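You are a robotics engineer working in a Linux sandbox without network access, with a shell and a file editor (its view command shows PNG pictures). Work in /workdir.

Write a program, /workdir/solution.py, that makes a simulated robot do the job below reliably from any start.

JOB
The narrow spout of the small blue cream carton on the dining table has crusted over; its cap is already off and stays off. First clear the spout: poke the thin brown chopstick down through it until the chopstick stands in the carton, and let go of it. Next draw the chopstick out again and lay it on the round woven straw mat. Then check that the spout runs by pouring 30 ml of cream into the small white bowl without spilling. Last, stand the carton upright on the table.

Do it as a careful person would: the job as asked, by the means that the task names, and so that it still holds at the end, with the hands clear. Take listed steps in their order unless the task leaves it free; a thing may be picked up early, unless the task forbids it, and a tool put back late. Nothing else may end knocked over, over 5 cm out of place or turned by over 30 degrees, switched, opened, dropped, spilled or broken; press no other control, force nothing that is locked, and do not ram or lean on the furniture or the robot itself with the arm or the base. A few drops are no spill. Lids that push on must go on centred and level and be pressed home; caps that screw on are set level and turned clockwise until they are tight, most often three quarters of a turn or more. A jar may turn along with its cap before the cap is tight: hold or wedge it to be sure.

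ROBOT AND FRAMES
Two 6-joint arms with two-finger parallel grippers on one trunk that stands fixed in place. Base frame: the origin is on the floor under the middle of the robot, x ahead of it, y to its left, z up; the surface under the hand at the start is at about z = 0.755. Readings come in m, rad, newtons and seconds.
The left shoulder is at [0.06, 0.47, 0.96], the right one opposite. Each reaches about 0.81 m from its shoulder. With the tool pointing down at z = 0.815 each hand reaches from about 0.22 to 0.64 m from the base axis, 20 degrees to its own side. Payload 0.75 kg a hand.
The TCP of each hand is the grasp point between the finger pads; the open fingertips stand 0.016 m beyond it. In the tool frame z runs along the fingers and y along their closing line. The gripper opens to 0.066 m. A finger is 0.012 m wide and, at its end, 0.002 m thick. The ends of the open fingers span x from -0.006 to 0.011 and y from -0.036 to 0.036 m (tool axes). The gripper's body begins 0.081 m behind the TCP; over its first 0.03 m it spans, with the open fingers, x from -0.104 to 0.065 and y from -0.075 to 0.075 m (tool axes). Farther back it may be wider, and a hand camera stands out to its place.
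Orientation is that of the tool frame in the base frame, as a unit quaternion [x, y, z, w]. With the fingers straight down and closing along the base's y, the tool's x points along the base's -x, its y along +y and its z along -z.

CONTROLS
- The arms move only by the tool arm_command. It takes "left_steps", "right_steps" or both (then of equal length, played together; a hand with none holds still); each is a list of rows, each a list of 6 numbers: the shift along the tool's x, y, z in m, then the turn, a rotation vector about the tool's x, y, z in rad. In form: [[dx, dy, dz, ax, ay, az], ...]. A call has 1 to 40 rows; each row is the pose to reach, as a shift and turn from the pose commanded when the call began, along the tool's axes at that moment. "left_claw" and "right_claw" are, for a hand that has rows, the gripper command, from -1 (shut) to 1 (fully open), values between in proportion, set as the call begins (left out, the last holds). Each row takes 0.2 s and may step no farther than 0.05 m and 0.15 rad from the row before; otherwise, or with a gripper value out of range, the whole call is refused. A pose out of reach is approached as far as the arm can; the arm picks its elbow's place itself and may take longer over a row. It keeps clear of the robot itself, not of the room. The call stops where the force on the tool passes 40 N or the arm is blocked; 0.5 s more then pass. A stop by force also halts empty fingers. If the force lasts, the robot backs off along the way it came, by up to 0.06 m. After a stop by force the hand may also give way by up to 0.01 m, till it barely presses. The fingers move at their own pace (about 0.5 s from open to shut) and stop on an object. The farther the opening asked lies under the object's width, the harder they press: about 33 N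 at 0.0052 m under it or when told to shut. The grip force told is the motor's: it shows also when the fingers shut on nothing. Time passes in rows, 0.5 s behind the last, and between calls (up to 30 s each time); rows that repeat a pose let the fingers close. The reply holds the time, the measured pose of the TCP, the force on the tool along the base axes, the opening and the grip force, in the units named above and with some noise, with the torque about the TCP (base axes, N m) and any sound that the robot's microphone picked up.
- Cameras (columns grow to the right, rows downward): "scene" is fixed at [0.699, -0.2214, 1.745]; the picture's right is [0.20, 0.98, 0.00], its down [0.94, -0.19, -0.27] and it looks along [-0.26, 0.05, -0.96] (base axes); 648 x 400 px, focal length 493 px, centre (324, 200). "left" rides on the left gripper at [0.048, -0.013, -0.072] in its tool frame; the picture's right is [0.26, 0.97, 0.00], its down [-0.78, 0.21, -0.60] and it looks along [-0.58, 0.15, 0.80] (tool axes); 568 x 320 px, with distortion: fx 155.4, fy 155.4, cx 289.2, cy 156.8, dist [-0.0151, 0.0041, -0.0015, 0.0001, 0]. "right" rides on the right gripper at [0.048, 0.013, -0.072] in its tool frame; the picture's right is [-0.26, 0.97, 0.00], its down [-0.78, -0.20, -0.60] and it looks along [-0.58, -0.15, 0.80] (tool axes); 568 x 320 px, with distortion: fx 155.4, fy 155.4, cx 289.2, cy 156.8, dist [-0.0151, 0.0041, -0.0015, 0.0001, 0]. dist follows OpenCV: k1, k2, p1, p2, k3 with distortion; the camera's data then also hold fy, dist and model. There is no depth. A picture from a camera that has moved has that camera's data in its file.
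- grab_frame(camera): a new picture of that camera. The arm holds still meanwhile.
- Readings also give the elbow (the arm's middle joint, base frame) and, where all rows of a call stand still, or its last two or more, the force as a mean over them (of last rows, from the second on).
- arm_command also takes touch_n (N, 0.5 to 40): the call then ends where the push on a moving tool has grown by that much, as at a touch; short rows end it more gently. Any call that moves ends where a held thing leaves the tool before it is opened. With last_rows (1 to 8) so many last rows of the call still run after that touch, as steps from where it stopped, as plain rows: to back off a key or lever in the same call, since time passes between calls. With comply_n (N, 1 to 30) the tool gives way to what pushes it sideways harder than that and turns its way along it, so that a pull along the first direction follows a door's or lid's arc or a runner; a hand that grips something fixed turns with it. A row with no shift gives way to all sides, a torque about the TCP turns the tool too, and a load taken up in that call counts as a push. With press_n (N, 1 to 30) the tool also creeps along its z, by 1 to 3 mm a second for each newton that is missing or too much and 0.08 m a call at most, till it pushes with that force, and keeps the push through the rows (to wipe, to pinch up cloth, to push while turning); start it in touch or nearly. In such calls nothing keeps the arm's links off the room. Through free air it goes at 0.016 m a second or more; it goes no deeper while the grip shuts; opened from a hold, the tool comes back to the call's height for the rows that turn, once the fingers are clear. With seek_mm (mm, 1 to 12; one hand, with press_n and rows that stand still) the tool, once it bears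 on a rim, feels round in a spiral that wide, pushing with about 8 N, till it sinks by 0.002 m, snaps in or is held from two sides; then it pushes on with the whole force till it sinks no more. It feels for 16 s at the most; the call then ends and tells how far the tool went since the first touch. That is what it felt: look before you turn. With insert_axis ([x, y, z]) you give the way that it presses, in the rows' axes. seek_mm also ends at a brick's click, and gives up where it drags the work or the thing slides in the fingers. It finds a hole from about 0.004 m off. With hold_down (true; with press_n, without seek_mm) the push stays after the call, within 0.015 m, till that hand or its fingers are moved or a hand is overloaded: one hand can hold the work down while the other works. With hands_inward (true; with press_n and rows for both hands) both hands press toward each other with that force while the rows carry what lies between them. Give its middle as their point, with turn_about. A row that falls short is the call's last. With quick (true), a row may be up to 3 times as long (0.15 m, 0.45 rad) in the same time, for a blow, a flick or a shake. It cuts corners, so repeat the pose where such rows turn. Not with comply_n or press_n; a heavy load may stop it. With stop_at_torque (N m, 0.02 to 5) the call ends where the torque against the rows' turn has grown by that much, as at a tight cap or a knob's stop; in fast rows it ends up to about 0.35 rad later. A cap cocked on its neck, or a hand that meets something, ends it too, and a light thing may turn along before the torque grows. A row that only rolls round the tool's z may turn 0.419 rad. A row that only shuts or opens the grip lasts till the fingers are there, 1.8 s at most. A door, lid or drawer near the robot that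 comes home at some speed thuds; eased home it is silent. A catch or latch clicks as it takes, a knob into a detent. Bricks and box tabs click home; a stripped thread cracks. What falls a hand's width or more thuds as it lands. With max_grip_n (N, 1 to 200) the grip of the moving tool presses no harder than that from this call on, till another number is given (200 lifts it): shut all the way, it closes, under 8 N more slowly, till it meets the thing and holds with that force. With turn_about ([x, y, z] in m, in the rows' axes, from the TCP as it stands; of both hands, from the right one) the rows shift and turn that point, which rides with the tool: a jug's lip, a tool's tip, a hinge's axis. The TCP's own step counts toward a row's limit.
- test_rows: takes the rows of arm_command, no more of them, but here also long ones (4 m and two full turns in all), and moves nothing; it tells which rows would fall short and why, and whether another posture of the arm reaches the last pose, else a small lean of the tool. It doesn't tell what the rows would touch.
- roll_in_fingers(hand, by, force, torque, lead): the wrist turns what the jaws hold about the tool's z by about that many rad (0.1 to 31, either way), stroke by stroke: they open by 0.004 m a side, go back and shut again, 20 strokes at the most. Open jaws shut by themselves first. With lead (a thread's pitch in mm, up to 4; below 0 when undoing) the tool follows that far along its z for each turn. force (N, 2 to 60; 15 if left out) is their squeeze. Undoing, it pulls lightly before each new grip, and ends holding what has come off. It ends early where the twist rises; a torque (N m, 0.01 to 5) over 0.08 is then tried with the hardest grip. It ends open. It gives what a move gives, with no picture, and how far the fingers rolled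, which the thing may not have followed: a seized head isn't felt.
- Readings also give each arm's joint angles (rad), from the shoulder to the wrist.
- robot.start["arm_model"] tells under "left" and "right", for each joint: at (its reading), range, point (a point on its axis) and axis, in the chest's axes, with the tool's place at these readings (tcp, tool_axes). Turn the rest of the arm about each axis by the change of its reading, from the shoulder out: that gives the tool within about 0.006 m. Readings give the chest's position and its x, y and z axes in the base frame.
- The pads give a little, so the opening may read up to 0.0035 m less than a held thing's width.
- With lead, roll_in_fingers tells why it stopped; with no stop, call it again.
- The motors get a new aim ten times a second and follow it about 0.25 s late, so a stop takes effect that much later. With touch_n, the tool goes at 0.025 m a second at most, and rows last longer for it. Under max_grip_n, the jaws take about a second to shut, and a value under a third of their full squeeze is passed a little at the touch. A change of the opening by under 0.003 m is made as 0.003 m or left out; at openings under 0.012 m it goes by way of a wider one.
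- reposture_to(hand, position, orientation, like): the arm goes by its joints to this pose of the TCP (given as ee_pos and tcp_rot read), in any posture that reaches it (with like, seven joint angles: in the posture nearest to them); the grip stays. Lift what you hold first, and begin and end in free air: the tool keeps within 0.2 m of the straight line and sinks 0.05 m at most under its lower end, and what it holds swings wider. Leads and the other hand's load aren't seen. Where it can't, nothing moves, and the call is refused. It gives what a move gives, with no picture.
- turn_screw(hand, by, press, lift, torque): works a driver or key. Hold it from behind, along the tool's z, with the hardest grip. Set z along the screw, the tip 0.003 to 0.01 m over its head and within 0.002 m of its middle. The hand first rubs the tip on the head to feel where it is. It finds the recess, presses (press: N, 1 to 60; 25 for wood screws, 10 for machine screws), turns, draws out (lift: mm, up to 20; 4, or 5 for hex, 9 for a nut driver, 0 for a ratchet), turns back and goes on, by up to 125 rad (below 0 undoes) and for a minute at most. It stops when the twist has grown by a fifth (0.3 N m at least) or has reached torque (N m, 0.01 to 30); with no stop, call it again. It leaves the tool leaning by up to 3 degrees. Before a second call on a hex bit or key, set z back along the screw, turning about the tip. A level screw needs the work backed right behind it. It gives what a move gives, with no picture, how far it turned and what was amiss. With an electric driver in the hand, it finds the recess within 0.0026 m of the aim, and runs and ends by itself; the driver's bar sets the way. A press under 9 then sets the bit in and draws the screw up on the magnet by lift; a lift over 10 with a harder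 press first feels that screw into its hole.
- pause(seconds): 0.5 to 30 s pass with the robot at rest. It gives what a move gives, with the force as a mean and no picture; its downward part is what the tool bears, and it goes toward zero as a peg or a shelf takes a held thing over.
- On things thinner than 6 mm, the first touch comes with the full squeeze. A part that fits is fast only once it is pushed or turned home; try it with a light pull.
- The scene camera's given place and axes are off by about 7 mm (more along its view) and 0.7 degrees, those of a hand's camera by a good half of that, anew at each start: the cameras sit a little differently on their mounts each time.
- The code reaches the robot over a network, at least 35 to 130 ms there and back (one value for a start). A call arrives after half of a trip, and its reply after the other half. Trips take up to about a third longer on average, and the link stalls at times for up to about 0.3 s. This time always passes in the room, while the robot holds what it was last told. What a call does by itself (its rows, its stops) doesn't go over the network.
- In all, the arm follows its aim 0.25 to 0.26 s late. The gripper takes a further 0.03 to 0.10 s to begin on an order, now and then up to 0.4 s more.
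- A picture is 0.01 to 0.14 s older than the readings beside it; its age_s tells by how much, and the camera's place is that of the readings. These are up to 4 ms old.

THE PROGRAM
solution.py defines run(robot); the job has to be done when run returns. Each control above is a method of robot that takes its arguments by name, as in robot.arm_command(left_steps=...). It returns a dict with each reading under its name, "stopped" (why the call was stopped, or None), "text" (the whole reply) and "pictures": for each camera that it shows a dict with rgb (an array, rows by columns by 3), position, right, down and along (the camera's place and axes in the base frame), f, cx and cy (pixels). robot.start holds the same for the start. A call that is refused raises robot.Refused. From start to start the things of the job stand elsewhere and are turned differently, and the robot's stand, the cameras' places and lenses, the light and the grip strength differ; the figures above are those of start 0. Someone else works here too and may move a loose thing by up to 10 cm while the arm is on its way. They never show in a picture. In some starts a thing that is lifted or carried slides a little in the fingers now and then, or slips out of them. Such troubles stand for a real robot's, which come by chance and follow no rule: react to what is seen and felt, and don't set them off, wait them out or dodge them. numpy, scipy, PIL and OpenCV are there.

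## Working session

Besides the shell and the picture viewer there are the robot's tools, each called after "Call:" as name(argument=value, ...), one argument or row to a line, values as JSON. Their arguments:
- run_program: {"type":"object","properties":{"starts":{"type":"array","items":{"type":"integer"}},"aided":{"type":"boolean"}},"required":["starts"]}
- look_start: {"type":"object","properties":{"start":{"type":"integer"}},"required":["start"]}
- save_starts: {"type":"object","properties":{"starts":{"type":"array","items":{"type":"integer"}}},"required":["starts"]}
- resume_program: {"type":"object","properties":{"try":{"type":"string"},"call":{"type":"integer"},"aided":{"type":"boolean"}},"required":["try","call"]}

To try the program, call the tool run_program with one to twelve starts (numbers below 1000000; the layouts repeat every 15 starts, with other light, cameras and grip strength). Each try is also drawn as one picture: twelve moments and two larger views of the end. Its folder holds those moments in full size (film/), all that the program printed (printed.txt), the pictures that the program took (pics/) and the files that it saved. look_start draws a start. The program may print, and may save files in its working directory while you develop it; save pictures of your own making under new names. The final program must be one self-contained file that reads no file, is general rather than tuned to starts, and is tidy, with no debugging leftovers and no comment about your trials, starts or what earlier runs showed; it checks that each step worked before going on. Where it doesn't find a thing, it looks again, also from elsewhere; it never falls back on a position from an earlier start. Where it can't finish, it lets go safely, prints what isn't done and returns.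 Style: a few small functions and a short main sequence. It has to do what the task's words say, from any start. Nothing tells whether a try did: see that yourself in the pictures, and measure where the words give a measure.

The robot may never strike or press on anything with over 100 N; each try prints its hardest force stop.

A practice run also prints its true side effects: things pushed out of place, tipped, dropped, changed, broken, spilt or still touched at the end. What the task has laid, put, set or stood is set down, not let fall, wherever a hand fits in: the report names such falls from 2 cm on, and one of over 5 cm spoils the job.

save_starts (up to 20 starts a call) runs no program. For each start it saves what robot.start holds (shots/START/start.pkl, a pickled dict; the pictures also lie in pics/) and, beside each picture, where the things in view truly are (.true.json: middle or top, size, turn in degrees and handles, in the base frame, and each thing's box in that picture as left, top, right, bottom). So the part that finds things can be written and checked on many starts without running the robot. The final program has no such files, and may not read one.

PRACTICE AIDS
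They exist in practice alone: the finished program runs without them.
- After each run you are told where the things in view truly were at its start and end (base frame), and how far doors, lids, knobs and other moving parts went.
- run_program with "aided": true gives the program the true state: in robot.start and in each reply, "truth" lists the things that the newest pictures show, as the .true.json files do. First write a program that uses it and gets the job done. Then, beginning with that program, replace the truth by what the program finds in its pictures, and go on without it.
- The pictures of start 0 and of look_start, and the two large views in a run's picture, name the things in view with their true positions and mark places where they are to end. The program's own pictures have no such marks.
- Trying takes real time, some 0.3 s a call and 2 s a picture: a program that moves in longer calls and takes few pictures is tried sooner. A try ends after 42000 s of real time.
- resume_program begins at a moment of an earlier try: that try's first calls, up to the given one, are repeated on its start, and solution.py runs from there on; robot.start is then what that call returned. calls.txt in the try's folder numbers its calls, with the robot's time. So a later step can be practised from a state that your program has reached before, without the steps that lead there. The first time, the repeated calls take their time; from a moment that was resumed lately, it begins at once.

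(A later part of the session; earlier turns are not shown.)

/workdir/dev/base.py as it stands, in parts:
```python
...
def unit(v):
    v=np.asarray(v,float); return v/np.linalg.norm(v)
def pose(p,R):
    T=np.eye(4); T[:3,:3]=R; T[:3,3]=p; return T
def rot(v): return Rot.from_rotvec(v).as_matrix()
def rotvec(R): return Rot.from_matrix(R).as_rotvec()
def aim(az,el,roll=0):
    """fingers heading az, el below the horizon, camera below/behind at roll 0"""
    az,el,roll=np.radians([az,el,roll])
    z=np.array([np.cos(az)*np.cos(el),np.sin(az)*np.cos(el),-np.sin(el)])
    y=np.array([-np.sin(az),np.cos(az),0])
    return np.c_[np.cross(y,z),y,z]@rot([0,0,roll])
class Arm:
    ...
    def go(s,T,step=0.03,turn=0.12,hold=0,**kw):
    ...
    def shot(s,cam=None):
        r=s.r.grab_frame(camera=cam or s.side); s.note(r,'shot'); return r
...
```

Call:
run_program(
  starts=[0],
  aided=true,
)

```text
start 0: the program ran to its end; ended at 21 s after 19 calls; force stops 0; side effects: none; picture: runs/002_start0/film.png
truly, at the start (base frame, m): chopstick middle [0.433, -0.293, 0.758], turned 137.0 degrees; woven place mat middle [0.505, 0.043, 0.757], turned -36.0 degrees; heavy cream carton middle [0.531, -0.181, 0.821], turned 91.0 degrees; ramekin middle [0.636, -0.379, 0.776], turned -65.0 degrees; dining table top [0.6, -0.15, 0.755], turned 90.0 degrees; lid middle [0.55, -0.42, 0.76], turned 90.0 degrees
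truly, at the end (base frame, m): chopstick middle [0.433, -0.293, 0.758], turned 137.0 degrees; woven place mat middle [0.505, 0.043, 0.757], turned -36.0 degrees; heavy cream carton middle [0.531, -0.181, 0.821], turned 91.0 degrees; ramekin middle [0.636, -0.379, 0.776], turned -65.0 degrees; dining table top [0.6, -0.15, 0.755], turned 90.0 degrees; lid middle [0.55, -0.42, 0.76], turned 90.0 degrees; juice jug middle [0.847, -0.14, 0.82], turned 30.0 degrees
4]
right_wrist_torque: [-0.26, 0.36, 0.04]
right_gripper_width: 0.0659
right_finger_force: 0.1
right_joint angles: [0.436, 0.134, 0.0, 1.578, 0.0, 1.421, 0.429]
right_elbow: [0.1499, -0.4282, 1.249]
right joints allow a turn about the tool's z of: [2.618, -3.491]
chest position: [0.0, -0.0001, 0.9601]
chest axes: [[1.0, 0.0, 0.0], [0.0, 1.0, 0.0], [0.0, 0.0, 1.0]] dict_keys([]) (array([ 0.0005, -0.0022,  0.0073]), array([ 0.2292, -0.4584,  0.3438]))
dict_keys(['stopped', 'text', 'taken', 'truth', 'pictures']) taken dict_keys(['right'])
[{'name': 'chopstick', 'centre': [0.433, -0.293, 0.758], 'size': [0.006, 0.22, 0.006], 'yaw': 137.0, 'tilt': 0, 'foot_top_z': [0.755, 0.761]}, {'name': 'woven place mat', 'centre': [0.505, 0.043, 0.757], 'size': [0.28, 0.28, 0.004], 'yaw': -36.0, 'tilt': 0, 'foot_top_z': [0.755, 0.759]}, {'name': 'heavy cream carton', 'centre': [0.531, -0.181, 0.821], 'size': [0.057, 0.057, 0.133], 'yaw': 91.0, 'tilt': 0, 'foot_top_z': [0.755, 0.888]}, {'name': 'ramekin', 'centre': [0.636, -0.379, 0.776], 'size': [0.09, 0.086, 0.041], 'yaw': -65.0, 'tilt': 0, 'foot_top_z': [0.755, 0.796]}, {'name': 'dining table', 'top': [0.6, -0.15, 0.755], 'size': [1.24, 0.38], 'yaw': 90.0}, {'name': 'lid', 'centre': [0.55, -0.42, 0.76], 'size': [0.027, 0.027, 0.011], 'yaw': 90.0, 'tilt': 0, 'foot_top_z': [0.755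, 0.766]}]
(array([0.0035, 0.0008, 0.0064]), array([ 0.2292, -0.5729,  0.4584])) [ 0.44   0.325  0.     1.845 -0.002  0.963  0.433] [4.1, 0.8, 6.4] 3.1
(array([-0.0009, -0.0013, -0.0118]), array([-0.8021,  1.4896,  0.3437])) [0.44  0.168 0.    1.599 0.    1.407 0.433] [-1.8, -2.3, -9.4] 5.1
(array([-0.0012, -0.0033,  0.0008]), array([-0.2511,  0.0514, -0.2036])) [ 0.569  0.513  0.     1.164 -0.003  1.47   0.047] [-18.5, -13.2, -7.3] 6.8
(array([-0.0028,  0.    ,  0.0012]), array([-0.1146,  0.5729,  0.4584])) [0.19  0.695 0.    1.117 0.    1.34  0.183] [-23.8, -5.1, -2.6] 9.2
(array([ 0.0026, -0.0013, -0.0078]), array([-0.8188,  1.4207, -0.1934])) [ 0.504 -0.065  0.     2.068  0.03   0.38  -0.04 ] [14.4, 6.4, 1.3] 11.5
(array([-0.0002,  0.0006, -0.0062]), array([-0.9374,  0.4905,  0.7067])) [ 0.51  -0.075  0.     2.08   0.03   0.367  2.913] [2.7, 3.6, -2.7] 17.3
(array([ 0.0021, -0.0008,  0.0075]), array([-0.032 , -0.1223, -0.2274])) [ 0.541  0.143  0.     2.265  0.044 -0.492  2.934] [3.5, 2.0, 6.7] 18.8
(array([-0.0013, -0.0023,  0.0024]), array([-0.2649,  0.088 ,  0.1961])) [ 0.871  0.316  0.     2.206  1.147 -0.653  2.302] [-6.3, -10.8, 4.6] 20.6
```

```bash
cd /workdir; ls -R runs/002_start0 | head -70; cat runs/002_start0/calls.txt | cut -c1-150 | head -8; head -c 1500 runs/002_start0/printed.txt; cat > dev/mont.py <<'E'
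import sys,cv2,numpy as np,glob,os
def mont(files,out,cols=2,scale=1.0):
    ims=[]
    for f in files:
        im=cv2.imread(f) if isinstance(f,str) else f
        im=cv2.resize(im,None,fx=scale,fy=scale,interpolation=cv2.INTER_CUBIC if scale>1 else cv2.INTER_AREA)
        if isinstance(f,str): cv2.putText(im,os.path.basename(f)[:-4],(4,14),0,0.45,(0,255,0),1)
        ims.append(im)
    h=max(i.shape[0] for i in ims); w=max(i.shape[1] for i in ims)
    rows=(len(ims)+cols-1)//cols
    M=np.zeros((rows*h,cols*w,3),np.uint8)
    for k,i in enumerate(ims): M[k//cols*h:k//cols*h+i.shape[0],k%cols*w:k%cols*w+i.shape[1]]=i
    cv2.imwrite(out,M)
if __name__=='__main__':
    mont(sys.argv[3:],'/workdir/m.png',int(sys.argv[1]),float(sys.argv[2]))
E
python3 dev/mont.py 2 1.2 $(ls runs/002_start0/pics/*right.png | tail -8)
```

```text
runs/002_start0:
calls.txt
film
film.png
log.pkl
pics
printed.txt
solution.py

runs/002_start0/film:
00_0s.png
01_0s.png
02_5s.png
03_5s.png
04_12s.png
05_12s.png
06_17s.png
07_17s.png
08_21s.png
09_21s.png
10_21s.png
11_21s.png

runs/002_start0/pics:
000_left.json
000_left.png
000_right.json
000_right.png
000_scene.json
000_scene.png
002_right.json
002_right.png
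004_right.json
004_right.png
007_right.json
007_right.png
009_right.json
009_right.png
011_right.json
011_right.png
014_right.json
014_right.png
017_right.json
017_right.png
019_right.json
019_right.png
021_right.json
021_right.png
022_scene.json
022_scene.png
1 1.4 s arm_command
2 1.5 s grab_frame
3 3.1 s arm_command
4 3.2 s grab_frame
5 5.1 s arm_command
6 5.2 s grab_frame
7 6.8 s arm_command
8 7.0 s grab_frame
dict_keys(['stopped', 'text', 't', 'left_ee_pos', 'left_tcp_rot', 'left_contact_force', 'left_wrist_torque', 'left_gripper_width', 'left_finger_force', 'left_joint angles', 'left_elbow', 'right_ee_pos', 'right_tcp_rot', 'right_contact_force', 'right_wrist_torque', 'right_gripper_width', 'right_finger_force', 'right_joint angles', 'right_elbow', 'chest position', 'chest axes', 'truth', 'pictures', 'arm_model'])
[{'name': 'chopstick', 'centre': [0.433, -0.293, 0.758], 'size': [0.006, 0.22, 0.006], 'yaw': 137.0, 'tilt': 0, 'foot_top_z': [0.755, 0.761]}, {'name': 'woven place mat', 'centre': [0.505, 0.043, 0.757], 'size': [0.28, 0.28, 0.004], 'yaw': -36.0, 'tilt': 0, 'foot_top_z': [0.755, 0.759]}, {'name': 'heavy cream carton', 'centre': [0.531, -0.181, 0.821], 'size': [0.057, 0.057, 0.133], 'yaw': 91.0, 'tilt': 0, 'foot_top_z': [0.755, 0.888]}, {'name': 'ramekin', 'centre': [0.636, -0.379, 0.776], 'size': [0.09, 0.086, 0.041], 'yaw': -65.0, 'tilt': 0, 'foot_top_z': [0.755, 0.796]}, {'name': 'dining table', 'top': [0.6, -0.15, 0.755], 'size': [1.24, 0.38], 'yaw': 90.0}, {'name': 'lid', 'centre': [0.55, -0.42, 0.76], 'size': [0.027, 0.027, 0.011], 'yaw': 90.0, 'tilt': 0, 'foot_top_z': [0.755, 0.766]}]
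dict_keys(['stopped', 'text', 't', 'left_ee_pos', 'left_tcp_rot', 'left_contact_force', 'left_wrist_torque', 'left_gripper_width', 'left_finger_force', 'left_joint angles', 'left_elbow', 'right_ee_pos', 'right_tcp_rot', 'right_contact_force', 'right_wrist_torque', 'right_gripper_widt
```

View /workdir/m.png

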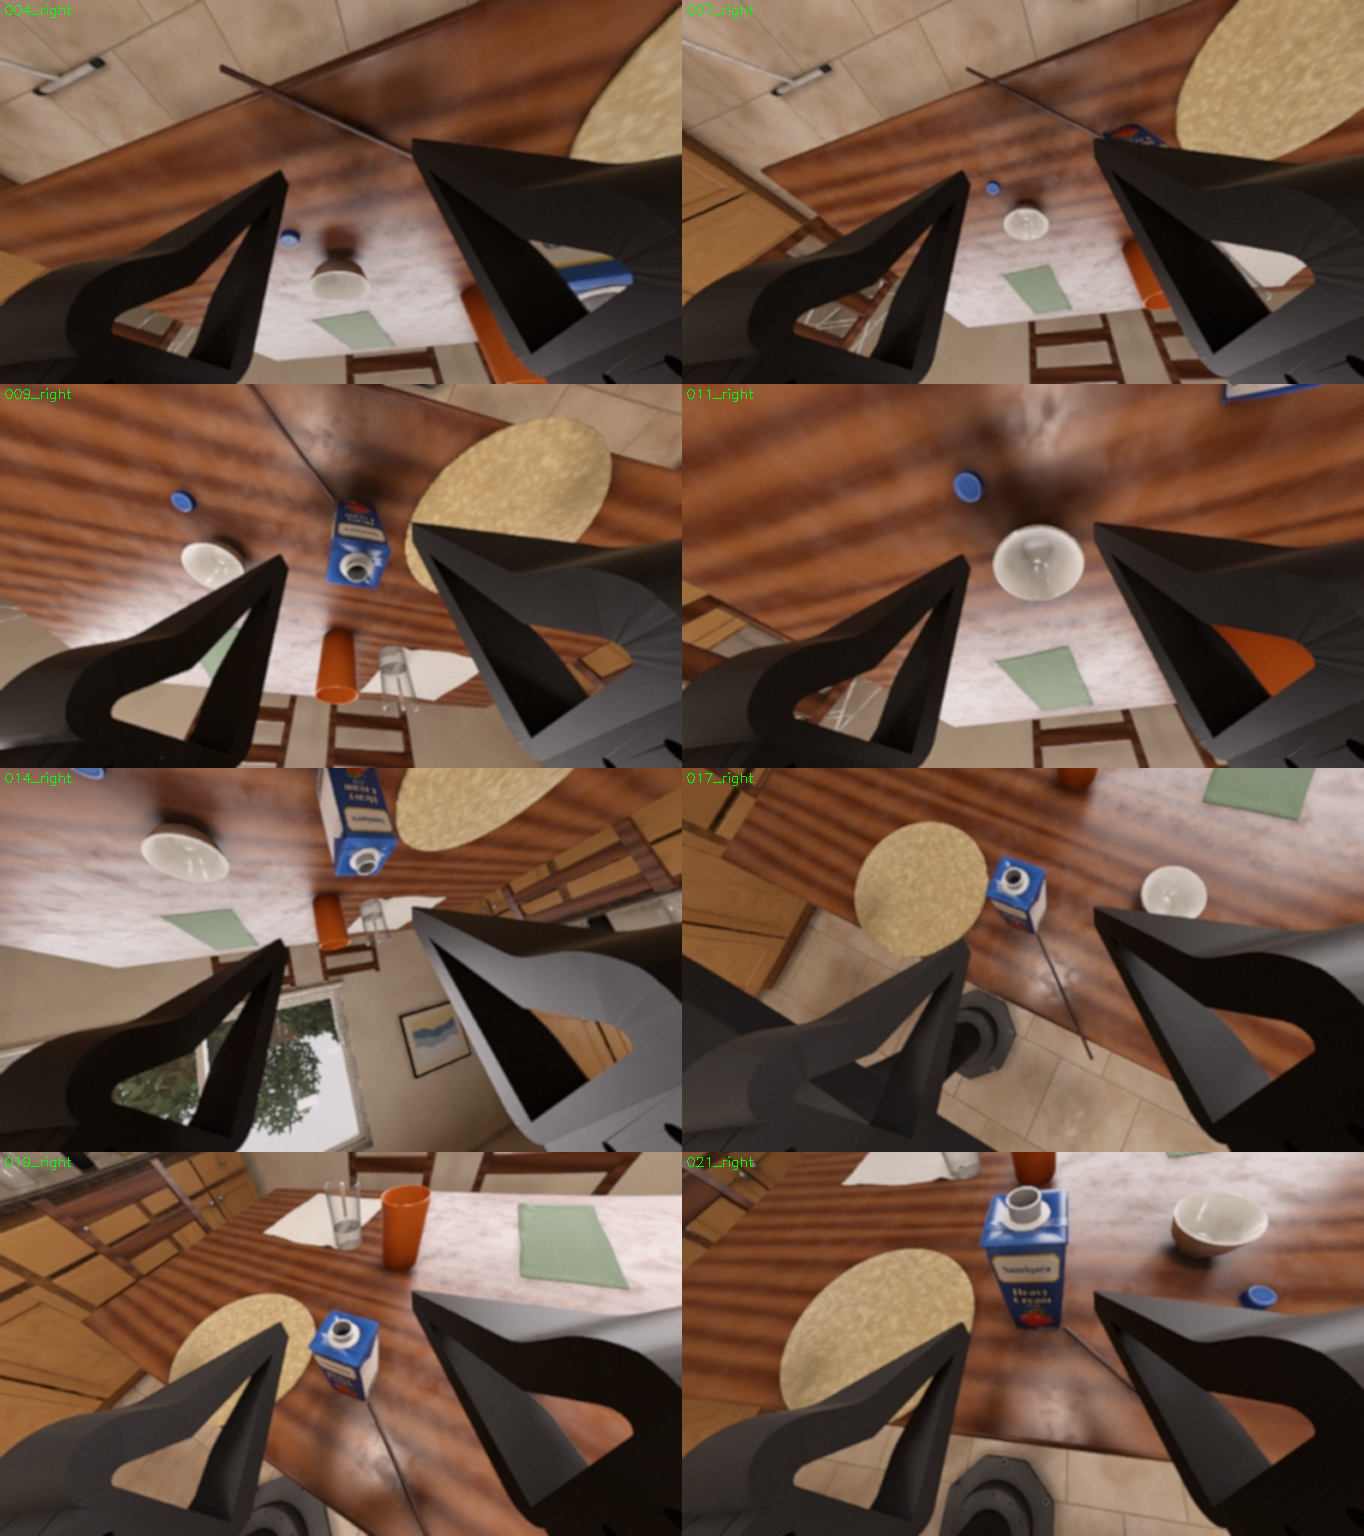

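```bash
cd /workdir; cat > dev/ana.py <<'E'
import sys; sys.path.insert(0,'/workdir/dev')
from base import *
from mont import mont
def campose(p): return pose(p['position'],np.c_[p['right'],p['down'],p['along']])
def proj(p,X,C=None):
    C=campose(p) if C is None else C
    Y=(np.asarray(X,float)-C[:3,3])@C[:3,:3]
    x,y=Y[...,0]/Y[...,2],Y[...,1]/Y[...,2]
    k1,k2,p1,p2,k3=p.get('dist',np.zeros(5))
    r2=x*x+y*y; k=1+k1*r2+k2*r2*r2
    u=x*k+2*p1*x*y+p2*(r2+2*x*x); v=y*k+p1*(r2+2*y*y)+2*p2*x*y
    out=np.stack([p['f']*u+p['cx'],p.get('fy',p['f'])*v+p['cy']],-1)
    out[Y[...,2]<0.005]=np.nan
    return out
def circ(c,r,n=60):
    a=np.linspace(0,2*np.pi,n); return np.array(c)+r*np.c_[np.cos(a),np.sin(a),0*a]
def seg(a,b,n=10): return np.linspace(a,b,n)
def curves(truth):
    out=[]
    for t in truth:
        if 'centre' not in t: continue
        c=np.array(t['centre']); R=rot([0,0,np.radians(t['yaw'])])
        if t['name']=='chopstick': out.append(seg(c-R[:,1]*.11,c+R[:,1]*.11))
        if t['name']=='woven place mat': out.append(circ(c+[0,0,.002],.14))
        if t['name']=='ramekin': out.append(circ([c[0],c[1],.796],.043))
        if t['name']=='lid': out.append(circ([c[0],c[1],.766],.0135))
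        if t['name']=='heavy cream carton':
            k=np.array([[1,1,0],[1,-1,0],[-1,-1,0],[-1,1,0],[1,1,0]])*.0285@R.T+[c[0],c[1],0]
            for z in (.755,.875): out.append(k+[0,0,z])
            for i in range(4): out.append(seg(k[i]+[0,0,.755],k[i]+[0,0,.875]))
            out.append(circ([c[0],c[1],.888],.011))
    return out
def draw(p,cs,C=None,S=2,col=(0,255,0),im=None):
    if im is None: im=cv2.resize(p['rgb'][:,:,::-1],None,fx=S,fy=S,interpolation=cv2.INTER_CUBIC)
    for c in cs:
        uv=proj(p,c,C)
        for a,b in zip(uv[:-1],uv[1:]):
            if np.isfinite([a,b]).all() and np.abs([a,b]).max()<2000:
                cv2.line(im,tuple(((a*S-.5)*16).astype(int)),tuple(((b*S-.5)*16).astype(int)),col,1,cv2.LINE_AA,4)
    return im
E
cat > /tmp/a.py <<'E'
import sys; sys.path.insert(0,'/workdir/dev')
from ana import *
log=pickle.load(open('runs/002_start0/log.pkl','rb'))
truth=json.load(open('shots/0/pics/000_scene.true.json'))['things']
ims=[draw(p,curves(truth),S=1.2) for tag,side,cmd,r in log if tag=='shot' for p in r['pictures'].values()]
mont([ims[i] for i in (1,3,4,6,8,9)],'m.png',2)
E
python3 /tmp/a.py
```

```text
(no output)
```

View /workdir/m.png

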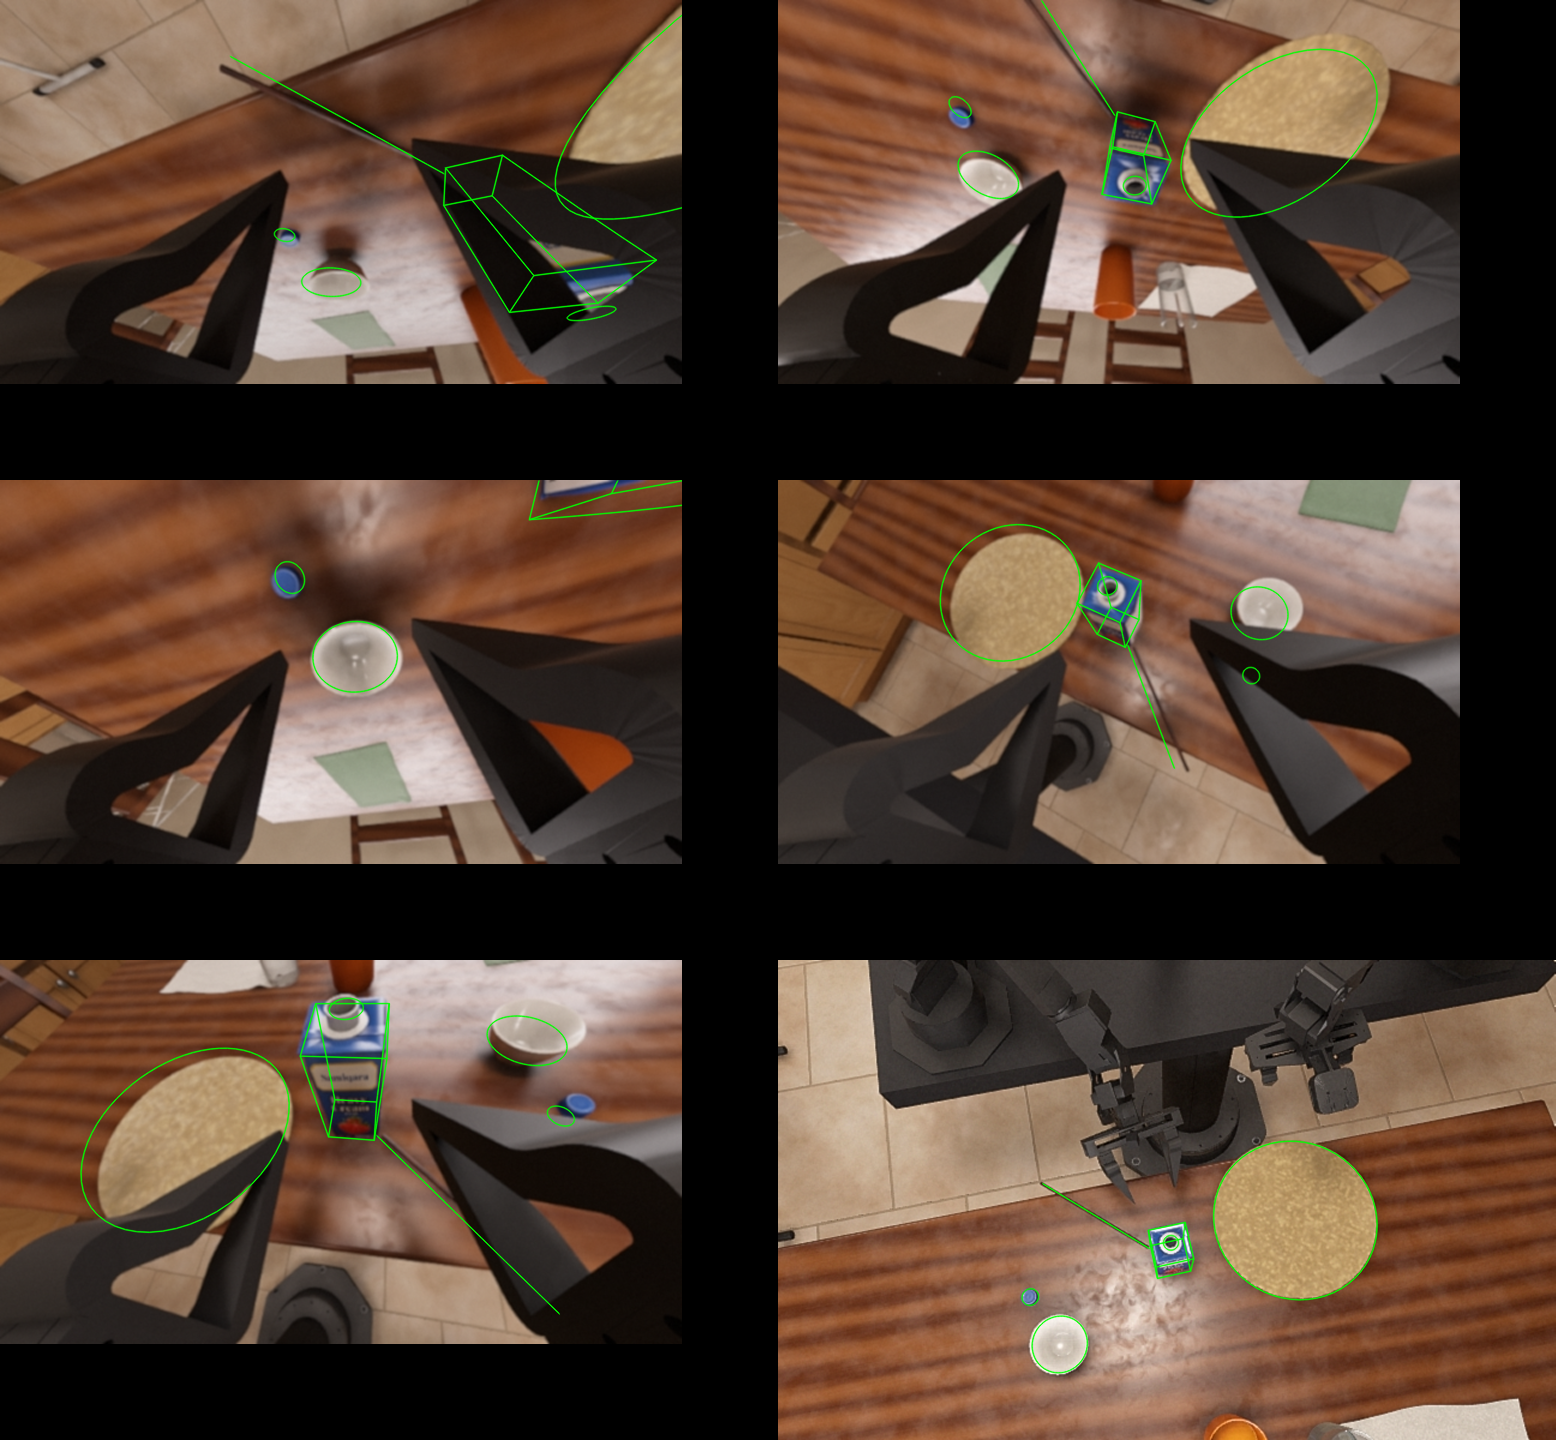

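```bash
cd /workdir; cat >> dev/base.py <<'E'
class Kin:
    def __init__(s,m,chest=(0,0,0.96)):
        idx=[0,1,3,4,5,6]
        s.at=np.array(m['at'])[idx]; s.rng=np.array(m['range'])[idx]
        s.pt=np.array(m['point'])[idx]+chest; s.ax=np.array([unit(a) for a in np.array(m['axis'])[idx]])
        U,_,V=np.linalg.svd(np.array(m['tool_axes']).T)
        s.T0=pose(np.array(m['tcp'])+chest,U@V)
    def fk(s,q,full=False):
        T=np.eye(4); P=[];A=[]
        for p,a,d in zip(s.pt,s.ax,q-s.at):
            P.append(T[:3,:3]@p+T[:3,3]); A.append(T[:3,:3]@a)
            R=rot(a*d); T=T@pose(p-R@p,R)
        T=T@s.T0
        return (T,np.array(P),np.array(A)) if full else T
    def ik(s,T,q):
        q=np.array(q,float)
        for i in range(100):
            F,P,A=s.fk(q,True)
            e=np.r_[T[:3,3]-F[:3,3],0.2*rotvec(T[:3,:3]@F[:3,:3].T)]
            if np.linalg.norm(e)<1e-4: return q,0.
            J=np.c_[np.cross(A,F[:3,3]-P),0.2*A].T
            dq=np.linalg.solve(J.T@J+1e-4*np.eye(6),J.T@e)
            q=np.clip(q+dq*min(1,0.4/np.abs(dq).max()),s.rng[:,0],s.rng[:,1])
        return q,np.linalg.norm(e)
E
cat > /tmp/a.py <<'E'
import sys; sys.path.insert(0,'/workdir/dev')
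from ana import *
st=pickle.load(open('shots/0/start.pkl','rb'))
K=Kin(st['arm_model']['right'])
log=pickle.load(open('runs/002_start0/log.pkl','rb'))
for tag,side,cmd,r in log:
    if tag=='go':
        q=np.array(r['right_joint angles'])[[0,1,3,4,5,6]]
        F=K.fk(q); M=pose(r['right_ee_pos'],Rot.from_quat(r['right_tcp_rot']).as_matrix())
        print(F[:3,3]-M[:3,3],np.degrees(rotvec(F[:3,:3]@M[:3,:3].T)))
    elif 'right' in r['pictures']:
        D=np.linalg.inv(M)@campose(r['pictures']['right']); print('     ',D[:3,3],D[:3,0],D[:3,2])
print(K.fk(np.zeros(6),True))
for s in range(1,5):
    st=pickle.load(open(f'shots/{s}/start.pkl','rb'))
    M=pose(st['right_ee_pos'],Rot.from_quat(st['right_tcp_rot']).as_matrix())
    p=st['pictures']['right']
    D=np.linalg.inv(M)@campose(p); print('     ',D[:3,3],D[:3,0],D[:3,2],p['cx'],p['cy'],p['dist'])
E
python3 /tmp/a.py
cat > dev/p2.py <<'E'
def run(robot):
    log=[]
    R=Arm(robot,'right',log); L=Arm(robot,'left',log)
    L.go(pose([0.33,0.4,1.1],aim(0,90)))
    R.shot('scene')
    rs=np.random.RandomState(1)
    views=[]
    for roll,els in ((0,(100,90,75)),(60,(90,70)),(-60,(90,70)),(160,(70,45,25)),(-160,(60,35))):
        for el in els:
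            for k in range(3):
                az=rs.uniform(20,55); d=rs.uniform(0.36,0.56); z=rs.uniform(0.96,1.06)
                if el<50: z+=0.05
                if el>85: d=min(d,0.5)
                p=[0.06+d*np.cos(np.radians(az)),-0.47+d*np.sin(np.radians(az)),z]
                views.append((p,az+rs.uniform(-20,20),el,roll))
    prev=0
    for p,az,el,roll in views:
        if abs(roll-prev)>100:
            R.go(pose([0.45,-0.25,1.05],aim(30,70,prev))); R.go(pose([0.45,-0.25,1.05],aim(30,70,(prev+roll)/2)))
        prev=roll
        r=R.go(pose(p,aim(az,el,roll)),hold=2)
        R.shot()
    R.shot('scene')
    pickle.dump((robot.start,log),open('log.pkl','wb'))
E
cat dev/base.py dev/p2.py > solution.py
```

```text
[0.0003 0.0002 0.0001] [-0.0204 -0.0456  0.01  ]
      [ 0.048   0.0119 -0.0726] [-0.2579  0.9661  0.0004] [-0.5778 -0.1546  0.8014]
[ 0.0002  0.     -0.0001] [-0.1028  0.0302 -0.0366]
      [ 0.0478  0.0116 -0.0725] [-0.2591  0.9659  0.0012] [-0.5756 -0.1552  0.8029]
[-0.0001  0.0003 -0.0005] [0.0183 0.1359 0.0095]
      [ 0.0483  0.0115 -0.0737] [-0.2573  0.9663 -0.0001] [-0.5758 -0.1532  0.8031]
[-0.0002  0.0003 -0.0002] [-0.0335  0.0667  0.0823]
      [ 0.0481  0.0116 -0.0732] [-0.256   0.9667 -0.0001] [-0.5768 -0.1527  0.8025]
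[ 0.0006 -0.0004 -0.0003] [ 0.0029 -0.0443 -0.1036]
      [ 0.0476  0.0111 -0.073 ] [-0.2603  0.9656 -0.0001] [-0.5764 -0.1553  0.8023]
[0.0003 0.0006 0.0005] [ 0.1    -0.1427 -0.0146]
      [ 0.0487  0.0122 -0.0735] [-0.2534  0.9674  0.0015] [-0.5819 -0.1538  0.7986]
[ 0.0002 -0.      0.0001] [-0.0258  0.0238 -0.0226]
      [ 0.0485  0.0142 -0.0732] [-0.2631  0.9647 -0.0013] [-0.5762 -0.1561  0.8023]
[ 0.0005 -0.0001  0.0003] [ 0.0691 -0.0509 -0.0195]
      [ 0.0488  0.0139 -0.073 ] [-0.2562  0.9667 -0.0008] [-0.5744 -0.1517  0.8044]
[ 0.0002  0.0005 -0.0003] [-0.0452 -0.0057  0.0739]
      [ 0.0489  0.0139 -0.0728] [-0.2554  0.9668 -0.0035] [-0.5772 -0.1495  0.8029]
(array([[ 1.    , -0.0007, -0.001 ,  0.1194],
       [ 0.0007,  1.    ,  0.0001, -0.47  ],
       [ 0.001 , -0.0001,  1.    ,  1.7599],
       [ 0.    ,  0.    ,  0.    ,  1.    ]]), array([[ 0.06  , -0.47  ,  0.912 ],
       [ 0.06  , -0.47  ,  0.96  ],
       [ 0.1195, -0.47  ,  1.26  ],
       [ 0.1195, -0.47  ,  1.46  ],
       [ 0.1195, -0.47  ,  1.56  ],
       [ 0.1195, -0.47  ,  1.6649]]), array([[ 0.    ,  0.    ,  1.    ],
       [-0.    ,  1.    ,  0.    ],
       [-0.    ,  1.    ,  0.    ],
       [-0.0001,  0.0001,  1.    ],
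       [ 0.0001,  1.    , -0.    ],
       [-0.0002,  0.0001,  1.    ]]))
      [ 0.0494  0.0133 -0.0731] [-0.2576  0.9662 -0.0013] [-0.577  -0.1528  0.8023] 289.2 156.8 [-0.0151  0.0041 -0.0015  0.0001  0.    ]
      [ 0.0474  0.0141 -0.0733] [-0.2577  0.9662 -0.001 ] [-0.5762 -0.1529  0.8028] 289.2 156.8 [-0.0151  0.0041 -0.0015  0.0001  0.    ]
      [ 0.0497  0.0132 -0.0731] [-0.2561  0.9666  0.0007] [-0.5773 -0.1534  0.802 ] 289.2 156.8 [-0.0151  0.0041 -0.0015  0.0001  0.    ]
      [ 0.0467  0.0125 -0.0734] [-0.2548  0.967  -0.0003] [-0.5775 -0.1519  0.8022] 289.2 156.8 [-0.0151  0.0041 -0.0015  0.0001  0.    ]
```

Call:
run_program(
  starts=[0,3,8],
  aided=true,
)

```text
start 0: the program ran to its end; ended at 106 s after 81 calls; force stops 0; side effects: none; picture: runs/003_start0/film.png
truly, at the start (base frame, m): chopstick middle [0.433, -0.293, 0.758], turned 137.0 degrees; woven place mat middle [0.505, 0.043, 0.757], turned -36.0 degrees; heavy cream carton middle [0.531, -0.181, 0.821], turned 91.0 degrees; ramekin middle [0.636, -0.379, 0.776], turned -65.0 degrees; dining table top [0.6, -0.15, 0.755], turned 90.0 degrees; lid middle [0.55, -0.42, 0.76], turned 90.0 degrees
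truly, at the end (base frame, m): chopstick middle [0.433, -0.293, 0.758], turned 137.0 degrees; cream carton top [0.531, -0.181, 0.759], turned 91.0 degrees; woven place mat middle [0.505, 0.043, 0.757], turned -36.0 degrees; heavy cream carton middle [0.531, -0.181, 0.821], turned 91.0 degrees; ramekin middle [0.636, -0.379, 0.776], turned -65.0 degrees; dining table top [0.6, -0.15, 0.755], turned 90.0 degrees; lid middle [0.55, -0.42, 0.76], turned 90.0 degrees

start 3: the program ran to its end; ended at 105 s after 81 calls; force stops 0; side effects: none; picture: runs/003_start3/film.png
truly, at the start (base frame, m): chopstick middle [0.426, -0.323, 0.758], turned 159.0 degrees; woven place mat middle [0.524, 0.1, 0.757], turned 72.0 degrees; heavy cream carton middle [0.405, -0.111, 0.821], turned -177.0 degrees; ramekin middle [0.612, -0.315, 0.776], turned -8.0 degrees; dining table top [0.55, -0.15, 0.755], turned 90.0 degrees; lid middle [0.5, -0.42, 0.76], turned 90.0 degrees
truly, at the end (base frame, m): chopstick middle [0.426, -0.323, 0.758], turned 159.0 degrees; woven place mat middle [0.524, 0.1, 0.757], turned 72.0 degrees; heavy cream carton middle [0.405, -0.111, 0.821], turned -177.0 degrees; ramekin middle [0.612, -0.315, 0.776], turned -8.0 degrees; dining table top [0.55, -0.15, 0.755], turned 90.0 degrees; lid middle [0.5, -0.42, 0.76], turned 90.0 degrees

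start 8: the program ran to its end; ended at 102 s after 81 calls; force stops 0; side effects: none; picture: runs/003_start8/film.png
truly, at the start (base frame, m): chopstick middle [0.398, -0.224, 0.758], turned -5.0 degrees; cream carton top [0.454, -0.145, 0.759], turned -178.0 degrees; woven place mat middle [0.488, 0.06, 0.757], turned -133.0 degrees; heavy cream carton middle [0.454, -0.145, 0.821], turned -178.0 degrees; ramekin middle [0.643, -0.256, 0.776], turned 17.0 degrees; dining table top [0.55, -0.1, 0.755], turned 90.0 degrees; lid middle [0.5, -0.37, 0.76], turned 90.0 degrees
truly, at the end (base frame, m): chopstick middle [0.398, -0.224, 0.758], turned -5.0 degrees; cream carton top [0.454, -0.145, 0.759], turned -178.0 degrees; woven place mat middle [0.488, 0.06, 0.757], turned -133.0 degrees; heavy cream carton middle [0.454, -0.145, 0.821], turned -178.0 degrees; ramekin middle [0.643, -0.256, 0.776], turned 17.0 degrees; dining table top [0.55, -0.1, 0.755], turned 90.0 degrees; lid middle [0.5, -0.37, 0.76], turned 90.0 degrees
```

```bash
cd /workdir; cat >> dev/ana.py <<'E'
def ortho(p,C=None,res=0.002,box=(0.3,1.0,-0.65,0.45),z=0.755):
    X,Y=np.meshgrid(np.arange(box[0],box[1],res),np.arange(box[2],box[3],res),indexing='ij')
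    uv=proj(p,np.dstack([X,Y,z+0*X]),C).astype(np.float32)
    uv[~np.isfinite(uv)]=-10
    return cv2.remap(p['rgb'][:,:,::-1].copy(),uv[...,0]-.5,uv[...,1]-.5,cv2.INTER_CUBIC)
def shots(path,cam=None):
    st,log=pickle.load(open(path+'/log.pkl','rb'))
    out=[];last={'left':st,'right':st}
    for tag,side,cmd,r in log:
        if tag=='shot':
            for c,p in r['pictures'].items():
                if cam in (None,c): out.append((p,last.get(c),r))
        else: last['left']=last['right']=r
    return st,out
E
cat > /tmp/a.py <<'E'
import sys; sys.path.insert(0,'/workdir/dev')
from ana import *
ims=[]
for s in (0,3,8):
    st,S=shots(f'runs/003_start{s}')
    ims+=[ortho(S[i][0]) for i in (0,4,27)]
mont(ims,'m.png',3,0.9)
E
python3 /tmp/a.py
```

```text
(no output)
```

View /workdir/m.png

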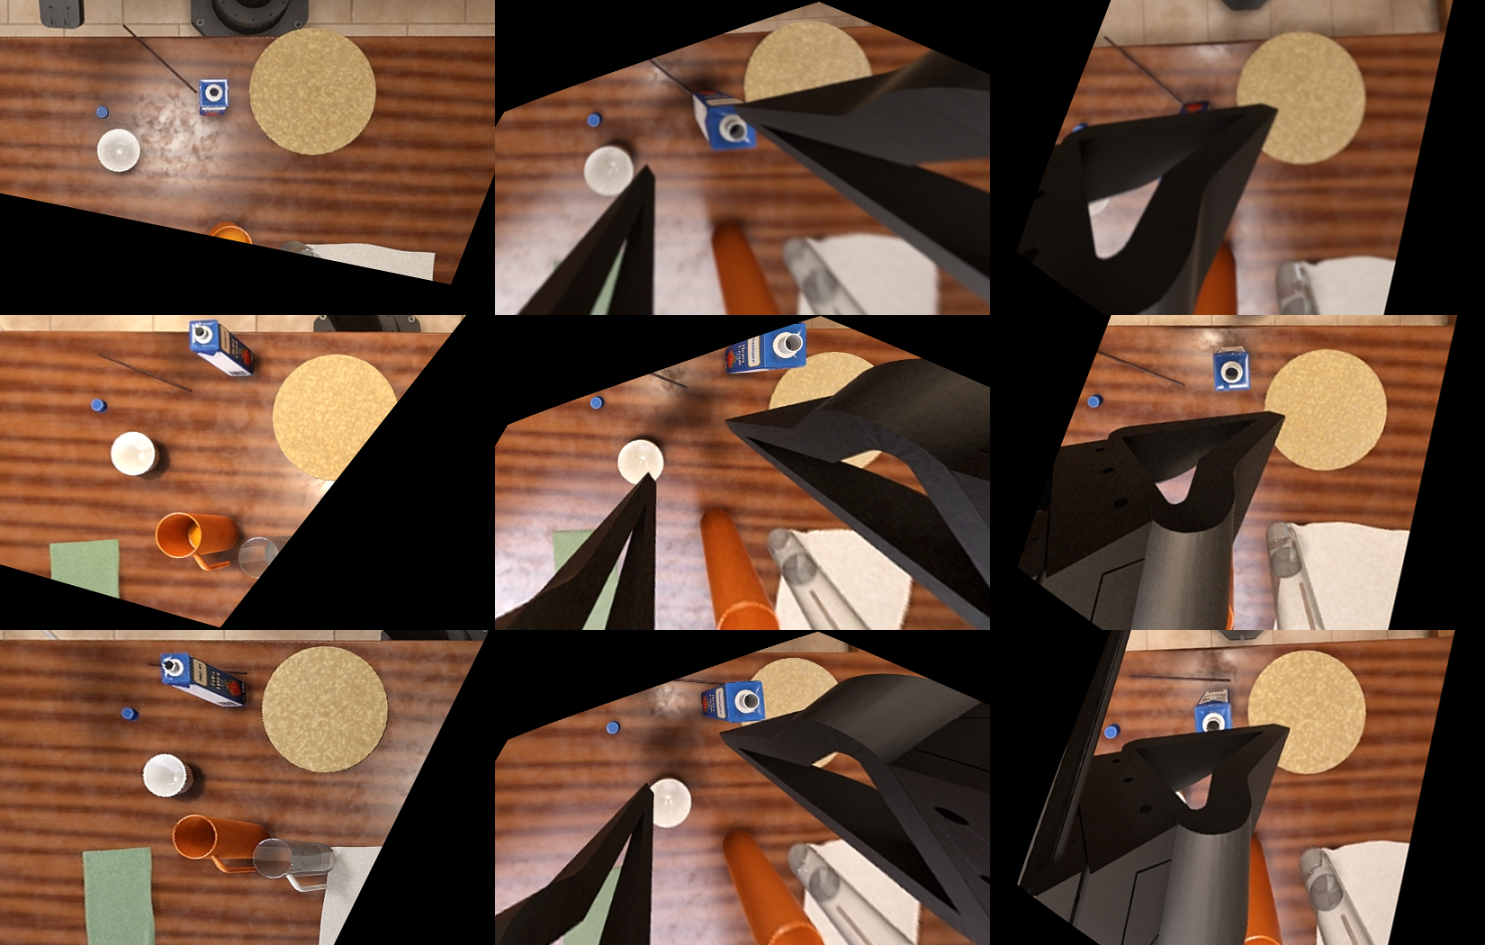

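```bash
cd /workdir; cat > /tmp/a.py <<'E'
import sys; sys.path.insert(0,'/workdir/dev')
from ana import *
def crop(p,X,w,S=400):
    uv=proj(p,np.array([X]))[0]; d=np.linalg.norm(np.array(X)-p['position']); h=w/2*p['f']/d
    M=np.array([[S/2/h,0,S/2-uv[0]*S/2/h],[0,S/2/h,S/2-uv[1]*S/2/h]])
    return cv2.warpAffine(p['rgb'][:,:,::-1].copy(),M,(S,S),flags=cv2.INTER_CUBIC)
ims=[]
for s in (2,17):
    p=pickle.load(open(f'shots/{s}/start.pkl','rb'))['pictures']['scene']
    ims+=[crop(p,[.377,-.183,.825],.17),crop(p,[.611,-.295,.776],.12)]
ims.append(crop(p,[.436,-.341,.758],.24))
st,S=shots('runs/003_start3','right')
c=[(np.linalg.norm(p['position']-[.405,-.111,.88]),i) for i,(p,_,_) in enumerate(S) if (np.abs(proj(p,np.array([[.405,-.111,.85]]))[0]-[284,90])<[200,70]).all()]
for d,i in sorted(c)[:3]: ims.append(crop(S[i][0],[.405,-.111,.85],.17))
mont(ims,'m.png',4,0.95)
E
python3 /tmp/a.py
```

```text
(no output)
```

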